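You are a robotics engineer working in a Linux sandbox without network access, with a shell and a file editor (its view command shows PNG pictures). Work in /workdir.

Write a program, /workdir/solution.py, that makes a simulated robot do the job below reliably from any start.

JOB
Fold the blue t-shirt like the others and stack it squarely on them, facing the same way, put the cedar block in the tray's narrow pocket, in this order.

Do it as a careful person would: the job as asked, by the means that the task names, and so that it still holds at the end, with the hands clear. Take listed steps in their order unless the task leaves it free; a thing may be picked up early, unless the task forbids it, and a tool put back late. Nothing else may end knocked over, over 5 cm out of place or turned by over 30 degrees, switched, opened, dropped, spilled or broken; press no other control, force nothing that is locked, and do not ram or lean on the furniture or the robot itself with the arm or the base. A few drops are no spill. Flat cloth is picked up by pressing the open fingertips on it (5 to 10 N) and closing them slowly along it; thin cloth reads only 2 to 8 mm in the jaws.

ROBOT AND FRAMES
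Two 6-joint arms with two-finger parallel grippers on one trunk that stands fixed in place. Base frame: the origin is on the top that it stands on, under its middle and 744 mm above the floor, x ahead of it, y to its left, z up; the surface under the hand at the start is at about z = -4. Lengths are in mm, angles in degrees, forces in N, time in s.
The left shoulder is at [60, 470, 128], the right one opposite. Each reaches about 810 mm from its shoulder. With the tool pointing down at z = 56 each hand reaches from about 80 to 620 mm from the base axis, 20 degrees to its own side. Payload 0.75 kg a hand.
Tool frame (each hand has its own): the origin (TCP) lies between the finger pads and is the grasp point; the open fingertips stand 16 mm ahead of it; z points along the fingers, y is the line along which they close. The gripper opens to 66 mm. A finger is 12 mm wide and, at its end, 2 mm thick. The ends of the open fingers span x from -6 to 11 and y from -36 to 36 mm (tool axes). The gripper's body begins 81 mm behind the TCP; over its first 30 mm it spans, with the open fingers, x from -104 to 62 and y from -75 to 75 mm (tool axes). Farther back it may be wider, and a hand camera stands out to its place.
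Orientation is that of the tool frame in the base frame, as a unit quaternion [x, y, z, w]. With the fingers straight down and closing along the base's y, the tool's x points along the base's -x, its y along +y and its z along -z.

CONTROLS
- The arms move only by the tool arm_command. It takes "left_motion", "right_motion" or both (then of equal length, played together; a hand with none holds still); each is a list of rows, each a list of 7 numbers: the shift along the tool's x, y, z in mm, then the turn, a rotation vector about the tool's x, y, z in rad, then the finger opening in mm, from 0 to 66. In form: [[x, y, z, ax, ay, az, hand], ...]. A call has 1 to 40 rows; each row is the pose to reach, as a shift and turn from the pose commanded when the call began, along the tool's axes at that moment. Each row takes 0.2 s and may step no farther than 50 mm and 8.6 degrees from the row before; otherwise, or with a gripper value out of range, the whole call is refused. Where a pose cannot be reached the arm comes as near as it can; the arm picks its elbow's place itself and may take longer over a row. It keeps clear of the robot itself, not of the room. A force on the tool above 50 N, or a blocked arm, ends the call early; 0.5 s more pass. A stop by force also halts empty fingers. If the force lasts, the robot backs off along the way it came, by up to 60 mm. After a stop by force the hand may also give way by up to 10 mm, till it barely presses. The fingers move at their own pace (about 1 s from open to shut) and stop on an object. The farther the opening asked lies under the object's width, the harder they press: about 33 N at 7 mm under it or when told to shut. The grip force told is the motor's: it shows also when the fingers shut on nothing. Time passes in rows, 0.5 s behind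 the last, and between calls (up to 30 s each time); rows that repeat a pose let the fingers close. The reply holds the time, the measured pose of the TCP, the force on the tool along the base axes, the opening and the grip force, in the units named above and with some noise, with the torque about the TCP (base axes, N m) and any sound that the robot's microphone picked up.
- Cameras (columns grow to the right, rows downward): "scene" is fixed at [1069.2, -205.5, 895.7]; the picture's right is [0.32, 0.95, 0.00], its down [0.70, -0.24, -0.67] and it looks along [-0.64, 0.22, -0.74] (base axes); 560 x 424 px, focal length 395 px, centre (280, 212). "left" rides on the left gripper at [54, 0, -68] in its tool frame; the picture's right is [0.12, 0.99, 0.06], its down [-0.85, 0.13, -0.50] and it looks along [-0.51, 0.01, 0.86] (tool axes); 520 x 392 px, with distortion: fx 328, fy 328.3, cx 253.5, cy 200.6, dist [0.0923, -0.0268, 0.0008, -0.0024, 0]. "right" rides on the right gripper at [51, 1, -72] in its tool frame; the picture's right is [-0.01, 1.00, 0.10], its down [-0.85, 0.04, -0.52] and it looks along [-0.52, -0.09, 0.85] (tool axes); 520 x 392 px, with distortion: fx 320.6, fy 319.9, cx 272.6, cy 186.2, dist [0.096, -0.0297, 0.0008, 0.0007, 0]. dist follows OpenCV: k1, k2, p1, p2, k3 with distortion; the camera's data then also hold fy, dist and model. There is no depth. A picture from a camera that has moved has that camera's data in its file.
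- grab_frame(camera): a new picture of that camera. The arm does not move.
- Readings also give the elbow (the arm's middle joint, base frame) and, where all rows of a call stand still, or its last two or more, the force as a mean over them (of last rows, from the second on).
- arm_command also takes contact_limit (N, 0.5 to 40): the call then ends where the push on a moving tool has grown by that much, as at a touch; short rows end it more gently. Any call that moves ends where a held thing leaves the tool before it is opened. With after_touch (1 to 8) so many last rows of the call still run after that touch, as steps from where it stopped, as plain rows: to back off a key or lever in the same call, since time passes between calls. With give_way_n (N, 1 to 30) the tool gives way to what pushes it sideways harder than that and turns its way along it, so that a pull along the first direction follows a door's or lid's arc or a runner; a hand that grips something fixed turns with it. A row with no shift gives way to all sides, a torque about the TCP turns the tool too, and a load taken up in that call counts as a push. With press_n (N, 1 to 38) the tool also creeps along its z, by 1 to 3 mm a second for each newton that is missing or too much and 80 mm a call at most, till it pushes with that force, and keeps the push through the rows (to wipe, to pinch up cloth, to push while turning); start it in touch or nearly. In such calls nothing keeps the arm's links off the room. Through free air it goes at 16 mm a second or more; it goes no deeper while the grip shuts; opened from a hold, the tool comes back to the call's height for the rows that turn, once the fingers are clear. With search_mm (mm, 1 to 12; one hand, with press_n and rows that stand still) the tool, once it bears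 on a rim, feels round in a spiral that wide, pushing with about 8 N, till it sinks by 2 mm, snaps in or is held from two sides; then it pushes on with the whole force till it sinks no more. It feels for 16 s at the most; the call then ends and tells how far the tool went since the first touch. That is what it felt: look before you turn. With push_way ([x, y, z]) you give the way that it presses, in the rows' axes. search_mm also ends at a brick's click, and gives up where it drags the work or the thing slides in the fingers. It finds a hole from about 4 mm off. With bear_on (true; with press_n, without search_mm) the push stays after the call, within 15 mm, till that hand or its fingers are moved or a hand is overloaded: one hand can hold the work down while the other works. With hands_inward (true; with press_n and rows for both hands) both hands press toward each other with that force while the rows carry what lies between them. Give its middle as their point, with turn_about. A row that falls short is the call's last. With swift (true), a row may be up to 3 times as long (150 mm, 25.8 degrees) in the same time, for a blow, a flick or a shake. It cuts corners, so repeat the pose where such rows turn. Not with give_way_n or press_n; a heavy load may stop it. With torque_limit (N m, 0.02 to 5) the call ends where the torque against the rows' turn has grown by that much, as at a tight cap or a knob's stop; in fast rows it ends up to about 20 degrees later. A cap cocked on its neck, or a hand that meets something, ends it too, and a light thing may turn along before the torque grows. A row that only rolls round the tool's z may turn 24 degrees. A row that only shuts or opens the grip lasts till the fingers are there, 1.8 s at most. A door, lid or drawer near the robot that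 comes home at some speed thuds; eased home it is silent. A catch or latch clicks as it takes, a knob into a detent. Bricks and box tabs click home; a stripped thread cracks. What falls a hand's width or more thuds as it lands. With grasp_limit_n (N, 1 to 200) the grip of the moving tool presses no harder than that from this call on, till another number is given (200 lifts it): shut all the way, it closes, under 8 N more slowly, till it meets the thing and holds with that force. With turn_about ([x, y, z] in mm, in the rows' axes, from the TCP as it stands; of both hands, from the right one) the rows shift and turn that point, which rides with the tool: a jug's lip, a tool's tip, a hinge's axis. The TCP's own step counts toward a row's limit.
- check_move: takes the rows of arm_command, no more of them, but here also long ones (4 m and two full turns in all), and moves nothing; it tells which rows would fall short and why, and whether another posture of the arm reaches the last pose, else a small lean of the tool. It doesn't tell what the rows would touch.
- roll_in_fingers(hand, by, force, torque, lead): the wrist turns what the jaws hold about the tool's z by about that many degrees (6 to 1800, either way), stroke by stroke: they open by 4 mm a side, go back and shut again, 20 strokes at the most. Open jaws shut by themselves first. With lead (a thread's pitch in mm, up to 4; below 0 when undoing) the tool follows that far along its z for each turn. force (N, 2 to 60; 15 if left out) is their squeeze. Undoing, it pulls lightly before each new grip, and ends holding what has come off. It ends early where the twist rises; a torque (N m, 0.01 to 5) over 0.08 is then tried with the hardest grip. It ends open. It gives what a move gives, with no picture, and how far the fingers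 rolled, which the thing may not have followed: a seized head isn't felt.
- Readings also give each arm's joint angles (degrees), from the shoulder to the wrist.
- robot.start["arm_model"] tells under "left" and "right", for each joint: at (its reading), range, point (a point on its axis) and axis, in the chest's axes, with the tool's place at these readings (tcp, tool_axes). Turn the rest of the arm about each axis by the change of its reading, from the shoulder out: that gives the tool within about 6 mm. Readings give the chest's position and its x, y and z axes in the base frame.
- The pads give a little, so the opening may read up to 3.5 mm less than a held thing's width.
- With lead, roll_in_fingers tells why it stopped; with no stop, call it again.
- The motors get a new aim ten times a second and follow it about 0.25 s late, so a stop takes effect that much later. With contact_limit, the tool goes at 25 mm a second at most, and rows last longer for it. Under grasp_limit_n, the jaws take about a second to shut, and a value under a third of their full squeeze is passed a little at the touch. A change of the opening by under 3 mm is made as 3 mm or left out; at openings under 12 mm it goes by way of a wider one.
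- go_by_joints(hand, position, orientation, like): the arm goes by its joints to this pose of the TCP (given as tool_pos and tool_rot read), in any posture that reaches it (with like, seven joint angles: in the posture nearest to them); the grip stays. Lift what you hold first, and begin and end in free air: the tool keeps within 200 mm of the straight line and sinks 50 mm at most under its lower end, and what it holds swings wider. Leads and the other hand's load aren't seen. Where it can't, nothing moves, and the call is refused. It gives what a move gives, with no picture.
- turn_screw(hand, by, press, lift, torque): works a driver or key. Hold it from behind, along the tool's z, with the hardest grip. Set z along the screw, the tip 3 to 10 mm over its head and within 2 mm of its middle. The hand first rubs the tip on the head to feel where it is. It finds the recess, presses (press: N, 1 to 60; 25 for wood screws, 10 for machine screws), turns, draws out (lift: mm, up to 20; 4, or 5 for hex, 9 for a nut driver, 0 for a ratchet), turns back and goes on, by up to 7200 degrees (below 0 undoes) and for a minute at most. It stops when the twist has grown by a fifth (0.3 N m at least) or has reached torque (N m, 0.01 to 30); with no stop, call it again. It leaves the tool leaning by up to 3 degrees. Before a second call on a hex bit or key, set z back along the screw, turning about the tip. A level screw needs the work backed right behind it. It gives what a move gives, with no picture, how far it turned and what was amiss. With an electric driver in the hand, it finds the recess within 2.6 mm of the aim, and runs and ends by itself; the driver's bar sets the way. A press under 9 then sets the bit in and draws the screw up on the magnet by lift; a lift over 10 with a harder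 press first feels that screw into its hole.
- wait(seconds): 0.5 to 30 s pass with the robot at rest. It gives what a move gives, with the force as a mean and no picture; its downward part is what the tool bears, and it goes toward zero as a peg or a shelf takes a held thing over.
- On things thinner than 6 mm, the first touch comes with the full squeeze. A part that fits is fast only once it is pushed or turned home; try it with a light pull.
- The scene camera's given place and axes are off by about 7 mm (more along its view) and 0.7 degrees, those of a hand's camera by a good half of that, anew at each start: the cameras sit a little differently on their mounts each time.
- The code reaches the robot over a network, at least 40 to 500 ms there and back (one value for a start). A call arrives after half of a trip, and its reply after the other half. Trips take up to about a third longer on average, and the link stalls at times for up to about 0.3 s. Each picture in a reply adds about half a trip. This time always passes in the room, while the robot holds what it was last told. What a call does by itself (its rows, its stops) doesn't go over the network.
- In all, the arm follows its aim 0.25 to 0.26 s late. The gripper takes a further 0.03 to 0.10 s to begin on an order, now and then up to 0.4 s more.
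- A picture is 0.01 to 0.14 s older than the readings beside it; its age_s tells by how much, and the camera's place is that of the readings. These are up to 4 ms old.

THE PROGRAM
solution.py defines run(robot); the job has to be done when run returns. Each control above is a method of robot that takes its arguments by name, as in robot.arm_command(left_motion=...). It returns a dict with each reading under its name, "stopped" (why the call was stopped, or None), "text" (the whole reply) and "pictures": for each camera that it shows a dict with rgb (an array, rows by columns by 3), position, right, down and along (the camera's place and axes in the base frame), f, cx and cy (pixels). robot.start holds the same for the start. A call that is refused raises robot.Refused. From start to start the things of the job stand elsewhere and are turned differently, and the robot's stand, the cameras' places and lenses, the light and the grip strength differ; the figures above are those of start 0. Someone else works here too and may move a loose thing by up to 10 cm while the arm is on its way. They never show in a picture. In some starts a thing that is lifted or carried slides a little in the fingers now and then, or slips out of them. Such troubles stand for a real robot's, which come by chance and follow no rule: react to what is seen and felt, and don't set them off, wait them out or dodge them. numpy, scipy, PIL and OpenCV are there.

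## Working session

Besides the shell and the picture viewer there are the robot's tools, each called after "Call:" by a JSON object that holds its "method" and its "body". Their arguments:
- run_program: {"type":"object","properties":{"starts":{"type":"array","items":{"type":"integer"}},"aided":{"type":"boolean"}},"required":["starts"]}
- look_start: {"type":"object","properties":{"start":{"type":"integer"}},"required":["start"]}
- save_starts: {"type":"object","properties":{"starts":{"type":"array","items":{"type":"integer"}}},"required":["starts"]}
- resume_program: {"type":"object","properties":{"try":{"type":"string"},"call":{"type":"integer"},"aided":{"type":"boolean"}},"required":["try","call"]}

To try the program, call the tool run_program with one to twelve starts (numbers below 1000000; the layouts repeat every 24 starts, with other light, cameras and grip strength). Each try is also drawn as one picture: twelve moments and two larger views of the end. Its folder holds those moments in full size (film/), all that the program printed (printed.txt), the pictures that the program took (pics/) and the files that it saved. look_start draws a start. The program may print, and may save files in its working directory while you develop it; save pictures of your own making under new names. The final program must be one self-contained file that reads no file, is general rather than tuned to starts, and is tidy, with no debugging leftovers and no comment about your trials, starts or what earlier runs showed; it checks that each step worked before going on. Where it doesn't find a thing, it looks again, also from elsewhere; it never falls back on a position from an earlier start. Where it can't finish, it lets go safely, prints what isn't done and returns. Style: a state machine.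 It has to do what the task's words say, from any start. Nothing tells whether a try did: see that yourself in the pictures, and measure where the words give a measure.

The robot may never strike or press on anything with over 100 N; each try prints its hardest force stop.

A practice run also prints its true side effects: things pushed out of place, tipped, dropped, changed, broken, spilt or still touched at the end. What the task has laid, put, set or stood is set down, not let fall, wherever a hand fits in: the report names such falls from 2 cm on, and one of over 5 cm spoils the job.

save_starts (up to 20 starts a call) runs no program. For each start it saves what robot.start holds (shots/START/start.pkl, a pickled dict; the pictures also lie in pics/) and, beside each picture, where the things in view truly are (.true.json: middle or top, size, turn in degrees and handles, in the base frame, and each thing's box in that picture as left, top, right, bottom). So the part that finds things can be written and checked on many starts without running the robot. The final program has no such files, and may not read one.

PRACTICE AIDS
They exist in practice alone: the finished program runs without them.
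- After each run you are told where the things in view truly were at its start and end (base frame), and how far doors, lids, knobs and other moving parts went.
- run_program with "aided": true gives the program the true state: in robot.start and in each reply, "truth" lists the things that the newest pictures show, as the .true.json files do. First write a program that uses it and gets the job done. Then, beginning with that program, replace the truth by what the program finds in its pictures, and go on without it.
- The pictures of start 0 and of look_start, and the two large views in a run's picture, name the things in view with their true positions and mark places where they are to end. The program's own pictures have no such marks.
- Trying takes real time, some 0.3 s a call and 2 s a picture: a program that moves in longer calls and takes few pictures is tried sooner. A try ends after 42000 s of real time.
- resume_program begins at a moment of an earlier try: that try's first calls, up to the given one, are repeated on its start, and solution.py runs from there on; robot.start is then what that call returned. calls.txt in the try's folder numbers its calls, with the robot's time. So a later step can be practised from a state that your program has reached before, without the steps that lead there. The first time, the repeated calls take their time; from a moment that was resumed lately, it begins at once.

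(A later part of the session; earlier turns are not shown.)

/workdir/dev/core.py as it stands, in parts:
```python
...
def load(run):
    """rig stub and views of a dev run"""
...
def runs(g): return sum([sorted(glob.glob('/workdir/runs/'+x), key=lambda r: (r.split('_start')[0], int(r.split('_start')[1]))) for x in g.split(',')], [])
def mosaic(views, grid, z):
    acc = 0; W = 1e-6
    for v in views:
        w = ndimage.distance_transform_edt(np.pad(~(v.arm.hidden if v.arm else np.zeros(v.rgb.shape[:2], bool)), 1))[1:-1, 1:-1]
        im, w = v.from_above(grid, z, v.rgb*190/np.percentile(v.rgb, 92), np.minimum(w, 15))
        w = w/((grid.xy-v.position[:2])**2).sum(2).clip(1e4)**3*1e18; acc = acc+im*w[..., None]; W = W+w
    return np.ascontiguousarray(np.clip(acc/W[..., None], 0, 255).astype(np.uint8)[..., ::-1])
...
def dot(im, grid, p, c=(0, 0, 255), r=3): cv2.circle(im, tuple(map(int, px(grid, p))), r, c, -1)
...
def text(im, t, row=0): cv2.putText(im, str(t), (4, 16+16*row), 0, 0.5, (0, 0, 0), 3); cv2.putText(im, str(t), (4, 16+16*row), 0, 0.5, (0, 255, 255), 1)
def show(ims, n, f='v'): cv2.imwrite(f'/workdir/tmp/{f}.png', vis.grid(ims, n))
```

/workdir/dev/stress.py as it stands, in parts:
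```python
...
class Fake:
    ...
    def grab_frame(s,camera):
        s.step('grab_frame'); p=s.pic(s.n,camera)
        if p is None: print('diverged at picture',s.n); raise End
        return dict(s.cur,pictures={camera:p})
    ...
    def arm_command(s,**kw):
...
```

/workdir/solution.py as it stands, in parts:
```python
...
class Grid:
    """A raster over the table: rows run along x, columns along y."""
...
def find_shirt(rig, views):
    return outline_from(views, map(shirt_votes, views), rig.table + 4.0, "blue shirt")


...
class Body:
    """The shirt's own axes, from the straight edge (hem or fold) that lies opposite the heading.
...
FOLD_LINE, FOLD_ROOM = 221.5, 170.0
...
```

```bash
cd /workdir && python3 - <<'E'
import pickle
L=pickle.load(open('runs/067_start6038/log.pkl','rb'))
C=[c[2] for c in L['calls'] if 210<c[0]<215]
open('solution.py','w').write(f'''C={C!r}
def run(robot):
    def truth():
        r=robot.grab_frame(camera='scene')
        for t in r['truth']:
            if t['name'].startswith('blue'): print(t['own_corners'],t['neck'])
    truth()
    for k,c in enumerate(C):
        r=robot.arm_command(**c); print(k,r['left_grip_width'],r['right_grip_width'],r['right_tool_pos'],r['right_wrist_force'],r['stopped'])
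        if k: robot.grab_frame(camera='right')
        if k>1: truth(); robot.grab_frame(camera='left')
''')
E
sed -n '/== stack/,/== smooth/p' runs/067_start6038/dev.txt | cut -c1-150; sed -n 208,216p runs/067_start6038/calls.txt
```

```text
== stack 198
[199] stack rows=10 t=386.4 real=17   ['']
    l [197.3 360.7 280.6] d=[-2.7  0.7 -1.2] yaw=-90 lean=[0. 0.] F=[-0.1, 0.5, 0.8] w=66.0 g=0.2
    r [200.1 -58.7 283.2] d=[0.1 1.3 1.4] yaw=90 lean=[0. 0.] F=[-1.3, -0.2, 0.0] w=66.0 g=0.0
[202] stack rows=6 t=390.2 real=17   ['']
    l [397.7 240.8 284.9] d=[-2.3  0.8  3.1] yaw=-90 lean=[0. 0.] F=[-0.1, 0.5, 0.8] w=66.0 g=0.2
    r [ 201.  -180.5  281.4] d=[ 1.  -0.5 -0.4] yaw=90 lean=[0. 0.] F=[-1.3, -0.2, 0.0] w=66.0 g=0.0
[205] stack rows=5 t=393.6 real=17   ['']
    l [464.  358.7 283.3] d=[ 4.  -1.3  1.5] yaw=-90 lean=[0. 0.] F=[-0.1, 0.5, 0.8] w=66.0 g=0.2
    r [ 401.6 -182.3  280.9] d=[ 1.6 -2.3 -1. ] yaw=90 lean=[0. 0.] F=[-1.3, -0.2, 0.0] w=66.0 g=0.0
    ~ find_shirt (719, '[25° w150 wav19 l369 chest232 [151.1  29.5]]', '[-45° w317 wav1 l230 chest0 [232.1 209.1]]')
[208] stack rows=14 t=399.2 real=17   ['']
    l [190.3 146.4  44. ] d=[ 0.6  0.9 -3.8] yaw=-45 lean=[ 13. -13.] F=[-0.1, 0.5, 0.8] w=66.0 g=0.2
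    r [327.2  18.8  48.2] d=[3.5 3.  0.4] yaw=10 lean=[-1.  7.] F=[-1.3, -0.2, 0.0] w=66.0 g=0.0
    ~ shift_seen [ 0.  -1.5]
    ~ shift_seen [ 0. -3.]
[211] stack rows=3 t=402.4 real=17   ['']
    l [189.7 144.1  22.8] d=[0. 0. 0.] yaw=-45 lean=[ 13. -13.] F=[-0.1, 0.5, 0.8] w=38.0 g=0.2
    r [323.7  12.8  22.8] d=[ 0. -0.  0.] yaw=10 lean=[-1.  7.] F=[-1.3, -0.2, 0.0] w=44.0 g=0.0
[212] stack rows=2 t=403.8 real=17   ['']
    l [189.7 144.1   2.8] d=[0. 0. 0.] yaw=-45 lean=[ 13. -13.] F=[-0.1, 0.5, 0.8] w=38.0 g=0.2
    r [323.7  12.8   2.8] d=[ 0. -0.  0.] yaw=10 lean=[-1.  7.] F=[-1.3, -0.2, 0.0] w=44.0 g=0.0
[213] stack rows=9 t=406.6 real=17 {'press_n': 7.0}  ['']
    l [189.7 144.1   2.8] d=[0. 0. 0.] yaw=-45 lean=[ 13. -13.] F=[-0.1, 0.5, 0.8] w=3 g=0.2
    r [321.   28.5   2.8] d=[-0.  -0.  -0.1] yaw=10 lean=[-1.  7.] F=[-1.3, -0.2, 0.0] w=3 g=0.0
[214] stack rows=18 t=411.4 real=17   ['']
    l [ 253.6 -105.3  375. ] d=[-0.   0.1  0.2] yaw=-91 lean=[ 11. -51.] F=[-0.1, 0.5, 0.8] w=3 g=0.2
    r [ 255.9 -282.4  374.9] d=[-0.1 -0.   0.1] yaw=-56 lean=[ 0. 18.] F=[-1.3, -0.2, 0.0] w=3 g=0.0
[215] stack rows=19 t=416.2 real=18   ['']
    l [ 251.7 -105.4  125. ] d=[0.  0.  0.1] yaw=-91 lean=[ 10. -18.] F=[-0.1, 0.5, 0.8] w=24.0 g=0.2
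    r [ 269.9 -282.7  124.8] d=[-0. -0. -0.] yaw=-56 lean=[10. 18.] F=[-1.3, -0.2, 0.0] w=24.0 g=0.0
== smooth 215
208 399.2 s arm_command
209 399.7 s grab_frame
210 400.5 s grab_frame
211 402.4 s arm_command
212 403.8 s arm_command
213 406.6 s arm_command
214 411.4 s arm_command
215 416.2 s arm_command
216 420.0 s arm_command
```

Call:
{"method": "resume_program", "body": {"try": "067_start6038", "call": 210, "aided": true}}

```text
start 6038: the program ran to its end; ended at 417 s after 12 calls; force stops 0; side effects: linen tray was pushed out of place; child tee is still touched; picture: runs/069_start6038/film.png
truly, at the start (base frame, mm): blue whale t-shirt middle [610.0, 398.0, 22.0], its own corners (two of the hem, then the upper outer ends) [[577.0, 389.0, 0.0], [602.0, 380.0, -7.0], [660.0, 307.0, -7.0], [592.0, 500.0, -7.0]], the middle of its top edge [655.0, 411.0, -7.0], 21% lying open; cedar block middle [409.0, 402.0, 3.0], turned -41.0 degrees; tray's narrow pocket top [292.0, -483.0, -3.0], turned 117.0 degrees; folded green t-shirt middle [436.0, -410.0, 26.0]; folded yellow t-shirt middle [436.0, -406.0, 6.0]; bamboo wardrobe tray middle [405.0, -425.0, 0.0], turned 117.0 degrees
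truly, at the end (base frame, mm): blue whale t-shirt middle [252.0, -166.0, 251.0], its own corners (two of the hem, then the upper outer ends) [[223.0, -146.0, 90.0], [221.0, -167.0, 196.0], [224.0, -226.0, 241.0], [270.0, -205.0, 65.0]], the middle of its top edge [258.0, -304.0, 306.0], 12% lying open; tray's narrow pocket top [330.0, -370.0, -3.0], turned 179.0 degrees; folded green t-shirt middle [336.0, -207.0, 26.0]; folded yellow t-shirt middle [334.0, -205.0, 6.0]; bamboo wardrobe tray middle [333.0, -243.0, 0.0], turned 179.0 degrees
[[478.0, 172.0, 1.0], [239.0, -14.0, -5.0], [180.0, -2.0, -4.0], [417.0, 190.0, 12.0]] [384.0, 57.0, -6.0]
0 38.0 43.9 [322.8, 5.6, 34.1] [0.8, 3.3, 1.4] None
1 38.0 43.9 [323.1, 5.9, 16.8] [0.6, 1.7, 2.8] None
2 4.7 3.5 [323.4, 24.5, 9.9] [-4.3, -9.4, 5.1] None
[[471.0, 171.0, 1.0], [252.0, -16.0, -5.0], [181.0, -2.0, -4.0], [409.0, 187.0, 12.0]] [384.0, 52.0, -6.0]
3 4.5 2.9 [254.8, -291.1, 387.4] [1.9, 2.1, 3.7] None
[[225.0, -146.0, 90.0], [222.0, -168.0, 196.0], [223.0, -226.0, 242.0], [272.0, -205.0, 65.0]] [259.0, -304.0, 306.0]
```

```bash
cd /workdir && cat src/[a-y]_*.py > solution.py && cd dev && cat > t11.py <<'E'
from core import *
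ims=[]
for run in runs(sys.argv[1]):
    rig,V,L=load(run); W=[v for v in V if v.label=='stack'][:6]; o=find_shirt(rig,W); b=Body(o,-45,FOLD_ROOM)
    g=Grid(o.middle-210,o.middle+210,1.1); im=mosaic([v for v in W if v.camera=='left'],g,rig.table+6); text(im,run.split('start')[1])
    t=W[-1].truth.get('blue whale t-shirt')
    for p in (t['own_corners'][:2] if t else [(478,172),(239,-14)]): dot(im,g,p,r=2)
    ims.append(im)
for f in sorted(glob.glob('/workdir/runs/069_start6038/pics/*.png'))[-3:]: ims.append(cv2.resize(cv2.imread(f),(382,288)))
show(ims,4)
E
python3 t11.py 067_start6038,041_start131,041_start133,034_start110,041_start126
```

```text
(no output)
```

View /workdir/tmp/v.png

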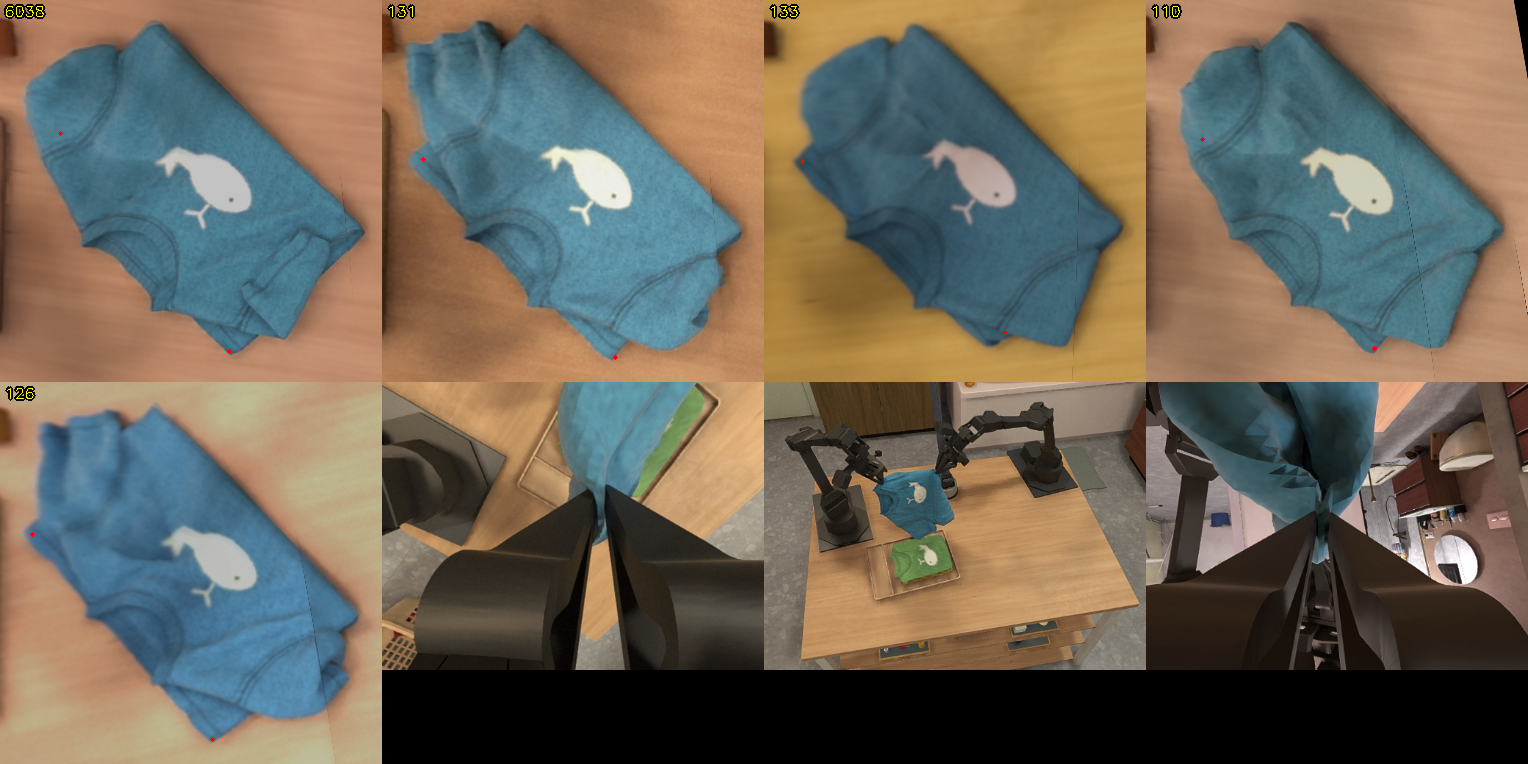

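```bash
cd /workdir && wc -l src/*.py && cat src/e_things.py
```

```text
  106 src/a_geom.py
  201 src/b_motion.py
  206 src/c_sight.py
  130 src/d_shapes.py
  198 src/e_things.py
   72 src/g_look.py
  205 src/h_hands.py
  260 src/j_job.py
 1378 total
# ---------------------------------------------------------------- the block, the pile and the tray

TRAY_LONG, TRAY_WIDE, TRAY_HIGH, TRAY_FLOOR = 316.0, 235.0, 15.0, 5.0
POCKET_SHARE, WALL_SHARE = 0.198, 0.0155


@dataclass(frozen=True)
class Box:
    """A rectangle on the table: its middle, the heading of its length, its length and its width."""
    middle: np.ndarray
    angle: float
    long: float
    wide: float

    def point(self, ahead, aside=0.0):
        return self.middle + np.multiply.outer(ahead, toward(self.angle)) + np.multiply.outer(aside, toward(self.angle + 90))

    def local(self, xy):
        return (xy - self.middle) @ np.stack([toward(self.angle), toward(self.angle + 90)], 1)

    def holds(self, xy, margin=0.0):
        return np.all(np.abs(self.local(xy)) < [self.long / 2 + margin, self.wide / 2 + margin], axis=-1)

    def corners(self):
        return self.point(np.array([1, 1, -1, -1]) * self.long / 2, np.array([1, -1, -1, 1]) * self.wide / 2)


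def box_round(points):
    middle, (a, b), angle = cv2.minAreaRect(points.astype(np.float32))
    return Box(np.array(middle), angle + 90 * (b > a), max(a, b), min(a, b))


def enclosed(view, allowed):
    """For each pixel, from 0 to 1, how sharp an edge runs all the way round it."""
    edges = np.linalg.norm(np.gradient(np.log(blur(view.rgb, 1.0) + 12.0), axis=(0, 1)), axis=(0, 3)) * ~view.arm.hidden
    insides = (ndimage.binary_fill_holes(grown(edges > level, 1)) for level in np.geomspace(0.025, 0.1, 6))
    return np.mean([shrunk(inside, 3) & allowed for inside in insides], axis=0)


def block_shapes(view, grid, z, ground):
    """Each block-sized rectangle at height z, redder than the ground or sharply edged, with how clearly it stands out."""
    colour, bright = tint(view.rgb)
    dark = np.log(np.percentile(bright, 85) / (bright + 1.0))
    clear = ~view.arm.hidden & (dark < 1.6)
    tinge, contrast = colour - ground, np.linalg.norm(colour - ground, axis=2)
    rosy = tinge @ toward(25)
    measures = (np.minimum(contrast, 2.5 * tinge[..., 0]), rosy, np.minimum(rosy + 0.3 * dark, 4 * rosy),
                0.1 + 0.25 * enclosed(view, tinge[..., 0] > -0.06))
    reds = clear * np.clip(measures, 0, None)
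    bare, *feet = view.from_above(grid, z + 2.0, clear & (contrast < 0.16), *reds)
    seen, *tops = view.from_above(grid, z + 21.0, ~view.arm.hidden, *reds)
    for (foot, top), level in product(zip(feet, tops), np.geomspace(0.1, 0.4, 7)):
        red = np.minimum(foot, top)
        labels, _ = ndimage.label(grown(shrunk(red > level, 4 / grid.cell), 4 / grid.cell))
        areas = np.bincount(labels.ravel()) * grid.cell**2
        for label in np.flatnonzero((areas > 400) & (areas < 2000)):
            part = labels == label
            box, halo = box_round(grid.xy[part]), grown(part, 8 / grid.cell)
            if (box.long < 54 and box.wide > 16 and seen[halo].min() > 0.5
                    and bare[grown(part, 30 / grid.cell) & ~halo].mean() > 0.25):
                step = 1 - red[halo & ~part].mean() / np.percentile(top[part], 25)
                filled = min(areas[label], 1350) / (box.long + grid.cell) / (box.wide + grid.cell)
                yield step * filled * np.exp(-np.log(areas[label] / 1100)**2 / 2), box


def clearest_block(shapes, least):
    score, box = max(shapes, key=lambda shape: shape[0], default=(0.0, None))
    if score < least:
        raise Trouble("the cedar block is not in sight")
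    return box


def find_block(rig, views, tried):
    """The block anywhere on the table, rather not at places tried; the more views, the fainter it may be."""
    grid = Grid((-100, -750), (750, 750), 2.0)
    shapes = ((score * 0.75**sum(length(box.middle - place) < 25 for place in tried), box)
              for view in views for score, box in block_shapes(view, grid, rig.table, view.arm.wood))
    return clearest_block(shapes, 0.66 - 0.026 * len(views))


def block_near(rig, view, xy):
    return clearest_block(block_shapes(view, Grid(xy - 150, xy + 150, 1.0), rig.table, view.arm.wood), 0.3)


def block_in(rig, view, pocket):
    grid, z = Grid(pocket.middle - 140, pocket.middle + 140, 1.0), rig.table + TRAY_FLOOR
    colour, seen = view.from_above(grid, z, tint(view.rgb)[0], ~view.arm.hidden)
    floor = np.median(colour[pocket.holds(grid.xy) & (seen > 0.99)], axis=0)
    return clearest_block(block_shapes(view, grid, z, floor), 0.3)


def crowding(rig, view, block, angle, size):
    """How much of the fingers' room is taken by other things when they close on the block along angle."""
    colour = tint(view.rgb)[0] - view.arm.wood
    taken = (np.linalg.norm(colour, axis=2) > 0.2) & (colour[..., 0] < 0.03) & ~view.arm.hidden
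    grid = Grid(block.middle - 50, block.middle + 50, 1.0)
    return view.from_above(grid, rig.table + 12.0, taken)[0][Box(block.middle, angle, size + 30, 18).holds(grid.xy)].mean()


def top_height(rig, views, outline):
    """The height over the table at which all views of a folded shirt's print agree."""
    grid, heights, agreement = Grid(outline.middle - 110, outline.middle + 110, 2.0), np.arange(10.0, 100.0, 2.0), []
    inside = outline.depth(grid.xy) > 15
    for height in heights:
        details = []
        for view in views:
            grey, seen = view.from_above(grid, rig.table + height, np.log(view.rgb.mean(2) + 6.0), ~view.arm.hidden)
            details.append((blur(grey, 1) - blur(grey, 3)) * shrunk(seen > 0.99, 7) * inside)
        agreement.append((np.sum(details, 0)**2).sum() / (np.square(details).sum() + 1e-9))
    return heights[np.argmax(agreement)]


def print_place(rig, views, outline, height):
    """The middle of the white print within an outline, or None where no print shows."""
    inside, white = outline.depths > 8, False
    for view in views:
        pale, seen = view.from_above(outline.grid, rig.table + height, blur(view.rgb.min(2), 1), ~view.arm.hidden)
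        seen = inside & (seen > 0.99)
        if seen.sum() > 0.5 * inside.sum():
            cloth = np.median(pale[seen])
            white = white | (seen & (pale > min(1.7 * cloth, (cloth + 255) / 2)))
    if np.sum(white) * outline.grid.cell**2 < 1200:
        return None
    return outline.grid.xy[largest_part(white)].mean(0)


def dye_outline(rig, views, dye, height=45.0):
    votes = [(2.0 * dyed(view, dye) - 1) * ~view.arm.hidden for view in views]
    return outline_from(views, votes, rig.table + height, f"{dye} shirt", 50.0)


def folded_shirt(rig, views, dye):
    """The top shirt of the pile: a box that heads from its fold to its collar, its height and its outline."""
    height = top_height(rig, views, dye_outline(rig, views, dye))
    outline = dye_outline(rig, views, dye, height - 6.0)
    place = print_place(rig, views, outline, height)
    if place is None:
        raise Trouble(f"the {dye} shirt does not show its front")
    steps = (np.roll(outline.rim, 25, 0) - outline.rim) @ [1, 1j]
    angle = wrap(np.angle((steps**4).sum(), deg=True) / 4, heading(outline.middle - place), 90)
    box = Box(outline.middle, angle, 0.0, 0.0)
    low, high = np.percentile(box.local(outline.rim), [4, 96], axis=0)
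    return Box(box.point(*(low + high) / 2), angle, *(high - low)), height, outline


def wall_relief(rig, views, grid):
    """Local brightness at the height of the tray's walls; not a number on cloth and where nothing was seen."""
    total = count = 0.0
    for view in views:
        free = ~(view.arm.hidden | dyed(view, "green") | dyed(view, "blue"))
        grey, seen = view.from_above(grid, rig.table + TRAY_HIGH, np.log(view.rgb.mean(2) + 6.0), free)
        seen = shrunk(seen > 0.99, 3)
        total, count = total + (blur(grey, 1) - blur(grey * seen, 12) / (blur(seen, 12) + 1e-6)) * seen, count + seen
    return total / np.where(count, count, np.nan)


def fit_tray(rig, views, guess, turns, shift, scales):
    """How many walls were seen, and their middle lines as a box that heads from the pocket to the pile."""
    grid = Grid(guess.middle - 290, guess.middle + 290, 1.0)
    relief = wall_relief(rig, views, grid)
    steps, shifts, fits = np.arange(-250.0, 251.0), np.arange(-shift, shift + 1.0), []

    def ridges(angle, reach):
        """Along a line: how much darker it is just before (1), just after (-1), and on both sides (0)."""
        cuts = grid.sample(relief, replace(guess, angle=angle).point(*np.meshgrid(steps, np.linspace(-reach, reach, 60))))
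        flanks = {way: np.tanh(np.nan_to_num(cuts - np.roll(cuts, 5 * way, 1)) / 0.1).mean(0) for way in (1, -1)}
        return {**flanks, 0: np.minimum(*flanks.values()).clip(0.0)}

    def best(flanks, walls):
        score = sum(np.interp(shifts + wall, steps, (flanks[way] + flanks[0]) / 2) for way, wall in walls.items())
        score -= 0.002 * np.abs(shifts)
        return score.max(), shifts[score.argmax()]

    for angle in guess.angle + turns:
        lengthwise, crosswise = ridges(angle, 100), ridges(angle + 90, 150)
        for scale in scales:
            box = Box(guess.middle, angle, guess.long * scale, guess.wide * scale)
            ends, ahead = best(lengthwise, {-1: -box.long / 2, 0: (POCKET_SHARE - 0.5) * box.long, 1: box.long / 2})
            sides, aside = best(crosswise, {-1: -box.wide / 2, 1: box.wide / 2})
            fits.append((ends + sides, replace(box, middle=box.point(ahead, aside))))
    return max(fits, key=lambda fit: fit[0])


def find_tray(rig, views, guesses):
    """The tray near one of the guesses, each a middle and a heading."""
    fits = [fit_tray(rig, views, Box(*guess, TRAY_LONG, TRAY_WIDE), np.arange(-15, 16), 45, np.arange(0.88, 1.12, 0.01))
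            for guess in guesses]
    walls, tray = max(fits, key=lambda fit: fit[0])
    if walls < 0.85:
        raise Trouble("the tray's walls are not in sight")
    return tray


def pocket_of(tray):
    wide = POCKET_SHARE * tray.long
    return Box(tray.point((wide - tray.long) / 2), tray.angle + 90, tray.wide, wide)
```

```bash
cd /workdir && cat src/j_job.py
```

```text
# ---------------------------------------------------------------- the job

BLOCK_PARK = np.array([135.0, -85.0])
DRAW_END = np.array([340.0, -40.0])
SPREAD_END, SLEEVE_SPAN = np.array([470.0, 150.0]), 440.0
HEM_END, HEM_ANGLE = np.array([140.0, 140.0]), -10.0
FOLD_END, FOLD_ANGLE = np.array([230.0, 210.0]), -45.0
FOLD_LINE, FOLD_ROOM = 221.5, 170.0
TRAY_STAND, TRAY_ANGLE = np.array([330.0, -240.0]), 90.0

SHIRT_GOAL = "the blue shirt is not folded squarely on the pile"
BLOCK_GOAL = "the cedar block is not in the tray's narrow pocket"
TRAY_GOAL = "the tray is not back in its place"


class Job:
    """Each state does one step, checks it, and names the next state."""

    TRIES = {"gauge": 2, "survey": 3, "park_block": 6, "inspect": 20, "draw_out": 4, "spread": 3, "lay_flat": 5,
             "halve": 3, "fetch_tray": 8, "stack": 3, "smooth": 3, "check_stack": 2, "return_tray": 8,
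             "place_block": 6}

    def __init__(self, robot):
        self.rig = Rig(robot)
        self.undone = {SHIRT_GOAL, BLOCK_GOAL}
        self.shirt = self.block = self.tray = self.home = self.pile = self.pile_height = None
        self.stacked, self.searched = False, []

    def run(self):
        state, tries = "gauge", Counter()
        while state != "done":
            tries[state, self.stacked] += 1
            if tries[state, self.stacked] > self.TRIES[state]:
                state = self.instead_of(state)
                continue
            try:
                state = getattr(self, state)()
            except (Trouble, self.rig.robot.Refused) as trouble:
                print(f"{state}: {trouble}")
                let_go(self.rig)
                state = "inspect" if state in ("spread", "lay_flat", "halve", "stack") else state
        print("Not done: " + "; ".join(sorted(self.undone)) if self.undone else "Done.")

    def instead_of(self, state):
        """Where to go on when a state has used up its tries."""
        if state == "park_block" and not self.stacked:
            return "draw_out"
        if state == "return_tray":
            return "place_block" if self.stacked else "done"
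        return "return_tray" if TRAY_GOAL in self.undone and state != "place_block" else "done"

    def gauge(self):
        """Learns from the table's grain where the hands truly are and how high the table is."""
        rig, views = self.rig, []
        for side in SIDES:
            rig.swing(side, own_side(rig, side, *REST))
        for side in SIDES:
            for pose in GAUGE_POSES:
                rig.move({side: [own_side(rig, side, *pose)]}, pace=46, trim=False)
                views.append(rig.look(side))
            rest(rig, side)
        if calibrate(rig, views) > 2.0:
            raise Trouble("the hands' views of the table do not agree")
        return "survey"

    def survey(self):
        self.see_tray()
        return "park_block"

    def see_tray(self):
        """Measures the tray and the pile's top shirt, after a search if they are not where they last were."""
        rig, dye = self.rig, "blue" if self.stacked else "green"
        last, self.tray = self.tray, None
        guesses = [(last.middle, last.angle) if last else (search(rig, dye_outline, dye).middle - [30, 0], 0.0)]
        rest(rig, "left")
        views = look_at_tray(rig, *guesses[0])
        with suppress(Trouble if self.stacked else ()):
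            top, height, _ = folded_shirt(rig, views, dye)
            guesses.append((top.point(30), wrap(top.angle + 180)))
        self.tray = find_tray(rig, views, guesses)
        if not self.stacked:
            self.pile, self.pile_height = top, height
        return views

    def seek_block(self):
        """Where to look for the block: where it was last set down, or else where a search shows it."""
        last, self.block = self.block, None
        if last is None:
            last = search(self.rig, find_block, self.searched)
            self.searched.append(last.middle)
        return last.middle

    def park_block(self):
        """Takes the block out of the shirt's way, to where the right hand can reach it."""
        rig, near = self.rig, self.seek_block()
        side, other = SIDES if near[1] > -40 else SIDES[::-1]
        rest(rig, other)
        take_block(rig, side, near)
        route = [np.minimum(rig.arms[side].tip[:2], [230, 250]), BLOCK_PARK]
        set_block_down(rig, side, route, outward(side, BLOCK_PARK), 17)
        self.block, _ = see_block(rig, side, BLOCK_PARK)
        rest(rig, side)
        return "place_block" if self.stacked else "draw_out"

    def inspect(self):
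        """Sees how far the shirt has come and picks the step that it needs."""
        self.shirt = None
        views = look_at_work(self.rig)
        try:
            self.shirt = shirt = find_shirt(self.rig, views)
        except Trouble:
            return "draw_out"
        body = Body(shirt, FOLD_ANGLE, FOLD_ROOM)
        if abs(body.angle - FOLD_ANGLE) < 15 and 280 < body.width < 350 and body.waviness < 15 and 195 < body.long < 265:
            return "fetch_tray"
        body = Body(shirt, 0.0)
        if abs(body.angle) < 30 and 230 < body.width < 330 and body.waviness < 45 and shirt.area > 75000:
            chest = length(np.subtract(*body.sides(FOLD_LINE).values()))
            return "halve" if body.long > 380 and 285 < chest < 338 else "lay_flat"
        drawn_out = length(shirt.farthest(-90) - DRAW_END) < 220 and box_round(shirt.points).long > 320
        return "spread" if drawn_out else "draw_out"

    def draw_out(self):
        """Pulls the heap by the sleeve that sticks out on its right to between both hands."""
        rig = self.rig
        last, self.shirt = self.shirt, None
        middle = (last or search(rig, find_shirt)).middle
        rest(rig, "right")
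        heap = find_shirt(rig, [look_at(rig, "left", middle, 260, yaw) for yaw in (70, -10, -70)])
        sleeve = heap.rim[np.linalg.norm(heap.rim - heap.middle + [15, -40], axis=1).argmax()]
        inward = heap.inward(sleeve)
        pinch(rig, heap, {"left": Nip(sleeve + 12 * inward, heading(-inward) - 25)}, flat=False)
        end = Pose(rig.spot(DRAW_END, 8), -90.0, 0.0)
        rig.move({"left": [rig.left.pose.shifted(z=36), end.shifted(z=28), end, end.but(grip=40.0),
                           end.but(grip=40.0).shifted(z=128)]})
        return "inspect"

    def spread(self):
        """Lifts the shirt by both sleeves, so that it falls open, and lays it down with the hem toward the robot."""
        shirt = self.shirt
        drawn = length(shirt.farthest(-90) - DRAW_END) < 40
        right = shirt.farthest(heading(DRAW_END - shirt.middle) if drawn else wrap(box_round(shirt.points).angle, -90, 180))
        left = shirt.farthest(heading(shirt.middle - right) - 25)
        pinch(self.rig, shirt, {"right": Nip(right + 14 * shirt.inward(right), heading(shirt.inward(right))),
                                "left": Nip(left + 17 * shirt.inward(left), heading(shirt.inward(left)) + 35)})
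        stations = [(-90, 190, 0), (-170, 385, 0), (-300, 385, -6), *[(-340, 375, -6)] * 3, (-310, 330, -6),
                    (-160, 170, -6), (-40, 60, -6), (0, 14, -6)]
        carry(self.rig, [(SPREAD_END + [ahead, 0], height, angle) for ahead, height, angle in stations], SLEEVE_SPAN)
        return "inspect"

    def lay_flat(self):
        """Hangs the shirt from the corners of its hem and lays it down at full length."""
        rig, body = self.rig, Body(self.shirt, 0.0)
        pinch(rig, self.shirt, side_nips(body, {side: corner + 10 * body.along for side, corner in body.corners.items()}))
        stations = [(120, 170), (250, 430), *[(430, 450)] * 4, (400, 405), (100, 90), (0, 12)]
        carry(rig, stroke(HEM_END, HEM_ANGLE, stations), hand_span(rig) + 4)
        return "inspect"

    def halve(self):
        """Lifts the shirt across its middle and lays it down with the lower half underneath."""
        rig, body = self.rig, Body(self.shirt, 0.0)
        pinch(rig, self.shirt, side_nips(body, body.sides(FOLD_LINE)))
        stations = [(300, 270), (300, 265), (300, 260), (300, 260), (275, 235), (60, 45), (0, 12)]
        carry(rig, [(body.point(FOLD_LINE), 270, body.angle), *stroke(FOLD_END, FOLD_ANGLE, stations)], hand_span(rig) + 4)
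        return "inspect"

    def move_tray(self, middle, angle, off, askew):
        """Slides the tray to a place, unless it is seen to stand there; tells whether it did."""
        self.see_tray()
        if length(self.tray.middle - middle) < off and abs(self.tray.angle - angle) < askew:
            return False
        goal = replace(self.tray, middle=middle, angle=angle)
        tray, hold = take_tray(self.rig, self.tray, goal)
        self.home, self.tray = self.home or self.tray, goal
        self.undone.add(TRAY_GOAL)
        slide_tray(self.rig, tray, goal, hold)
        return True

    def fetch_tray(self):
        """Brings the pile within reach of both hands."""
        return "fetch_tray" if self.move_tray(TRAY_STAND, TRAY_ANGLE, 20, 8) else "stack"

    def stack(self):
        """Hangs the halved shirt along one side fold and lays it on the pile with both sides turned under."""
        rig, pile, slant = self.rig, self.pile, 18.0
        shirt = find_shirt(rig, look_at_work(rig))
        body = Body(shirt, FOLD_ANGLE, FOLD_ROOM)
        fold = body.point(15, 15 - pile.wide / 2)
        edge = shirt.edge(body.point(60, 10 - pile.wide / 2), body.along)
        if not 160 < length(edge - fold) < 225 or abs(body.angle - FOLD_ANGLE) > 20:
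            return "inspect"
        # The right hand's outer finger starts on the bare table, so that it gathers the hem as well as the shoulder.
        inward = toward(body.angle + 145)
        nips = {"left": Nip(fold, body.angle, slant, opening=38.0),
                "right": Nip(edge + 14 * inward, body.angle + 55, bank=-7.0, opening=44.0, sweep=16 * inward)}
        pinch(rig, shirt, nips, press=7.0)
        start, reach = (rig.left.tip + rig.right.tip)[:2] / 2, (rig.right.tip - rig.left.tip)[:2]
        half = length(reach) / 2 + 1
        end = pile.point(11 - pile.long / 2 + half)

        def hands(middle, angle, floor, left, right, lean=0.0, grip=0.0):
            along, across = toward(angle), toward(angle + 90)
            return [Pose(rig.spot(middle - SIGN[side] * half * along + aside * across, floor + height),
                         angle + turned, grip, lean * across + SIGN[side] * slant * along)
                    for side, turned, (aside, height) in zip(SIDES, (0, 35), (left, right))]

        lift = [((30, 120), (30, 120)), ((60, 360), (60, 360))]
        lay = [((-90, 343), (-84, 343)), ((130, 123), (152, 130)), ((130, 123), (152, 130)), ((18, 103), (25, 114), 5),
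               ((-55, 53), (-45, 59), 10), ((-83, 21), (-66, 21), 12), ((-83, 25), (-66, 25), 12, 24.0),
               ((-92, 93), (-70, 93), 10, 24.0)]
        poses = ([hands(start, heading(reach), 0.0, *station) for station in lift]
                 + [hands(end, pile.angle, self.pile_height, *station) for station in lay])
        for part in (poses[:3], poses[3:]):
            rig.move(dict(zip(SIDES, zip(*part))), pace=44, trim=False)
        self.stacked = True
        return "smooth"

    def smooth(self):
        """Pats both side folds flat."""
        rig, pile = self.rig, self.pile
        rest(rig, "left")
        pats = [Pose(rig.spot(pile.point(*spot), self.pile_height + 8), pile.angle + 90, 56.0)
                for spot in ((55, 55), (-50, 55), (-50, -55), (55, -55))]
        rig.move({"right": [pat.shifted(z=z) for pat in pats for z in (65, 0, 0, 65)]}, pace=28, trim=False)
        return "check_stack"

    def check_stack(self):
        top, _, outline = folded_shirt(self.rig, self.see_tray(), "blue")
        edges = np.abs(self.pile.local(top.middle)) + np.abs([top.long - self.pile.long, top.wide - self.pile.wide]) / 2
        if edges.max() > 25 or abs(wrap(top.angle - self.pile.angle)) > 12 or not top.holds(outline.rim, 15).all():
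            raise Trouble("the shirt does not lie squarely on the pile")
        self.undone.discard(SHIRT_GOAL)
        return "return_tray"

    def return_tray(self):
        if self.home and self.move_tray(self.home.middle + [6, 0], self.home.angle, 24, 10):
            return "return_tray"
        self.undone.discard(TRAY_GOAL)
        return "place_block" if self.stacked else "done"

    def place_block(self):
        rig = self.rig
        if self.tray is None or self.block is None:
            self.see_tray()
        pocket, near = pocket_of(self.tray), self.seek_block()
        if near[1] > 40:
            return "park_block"
        rest(rig, "left")
        take_block(rig, "right", near)
        set_block_down(rig, "right", [pocket.point(110), pocket.middle], self.tray.angle, 30, TRAY_FLOOR)
        block, _ = see_block(rig, "right", pocket.middle, pocket)
        if not pocket.holds(block.corners(), 3).all():
            raise Trouble("the block does not lie within the pocket")
        self.undone.discard(BLOCK_GOAL)
        rest(rig, "right")
        return "done"


def run(robot):
    Job(robot).run()
```

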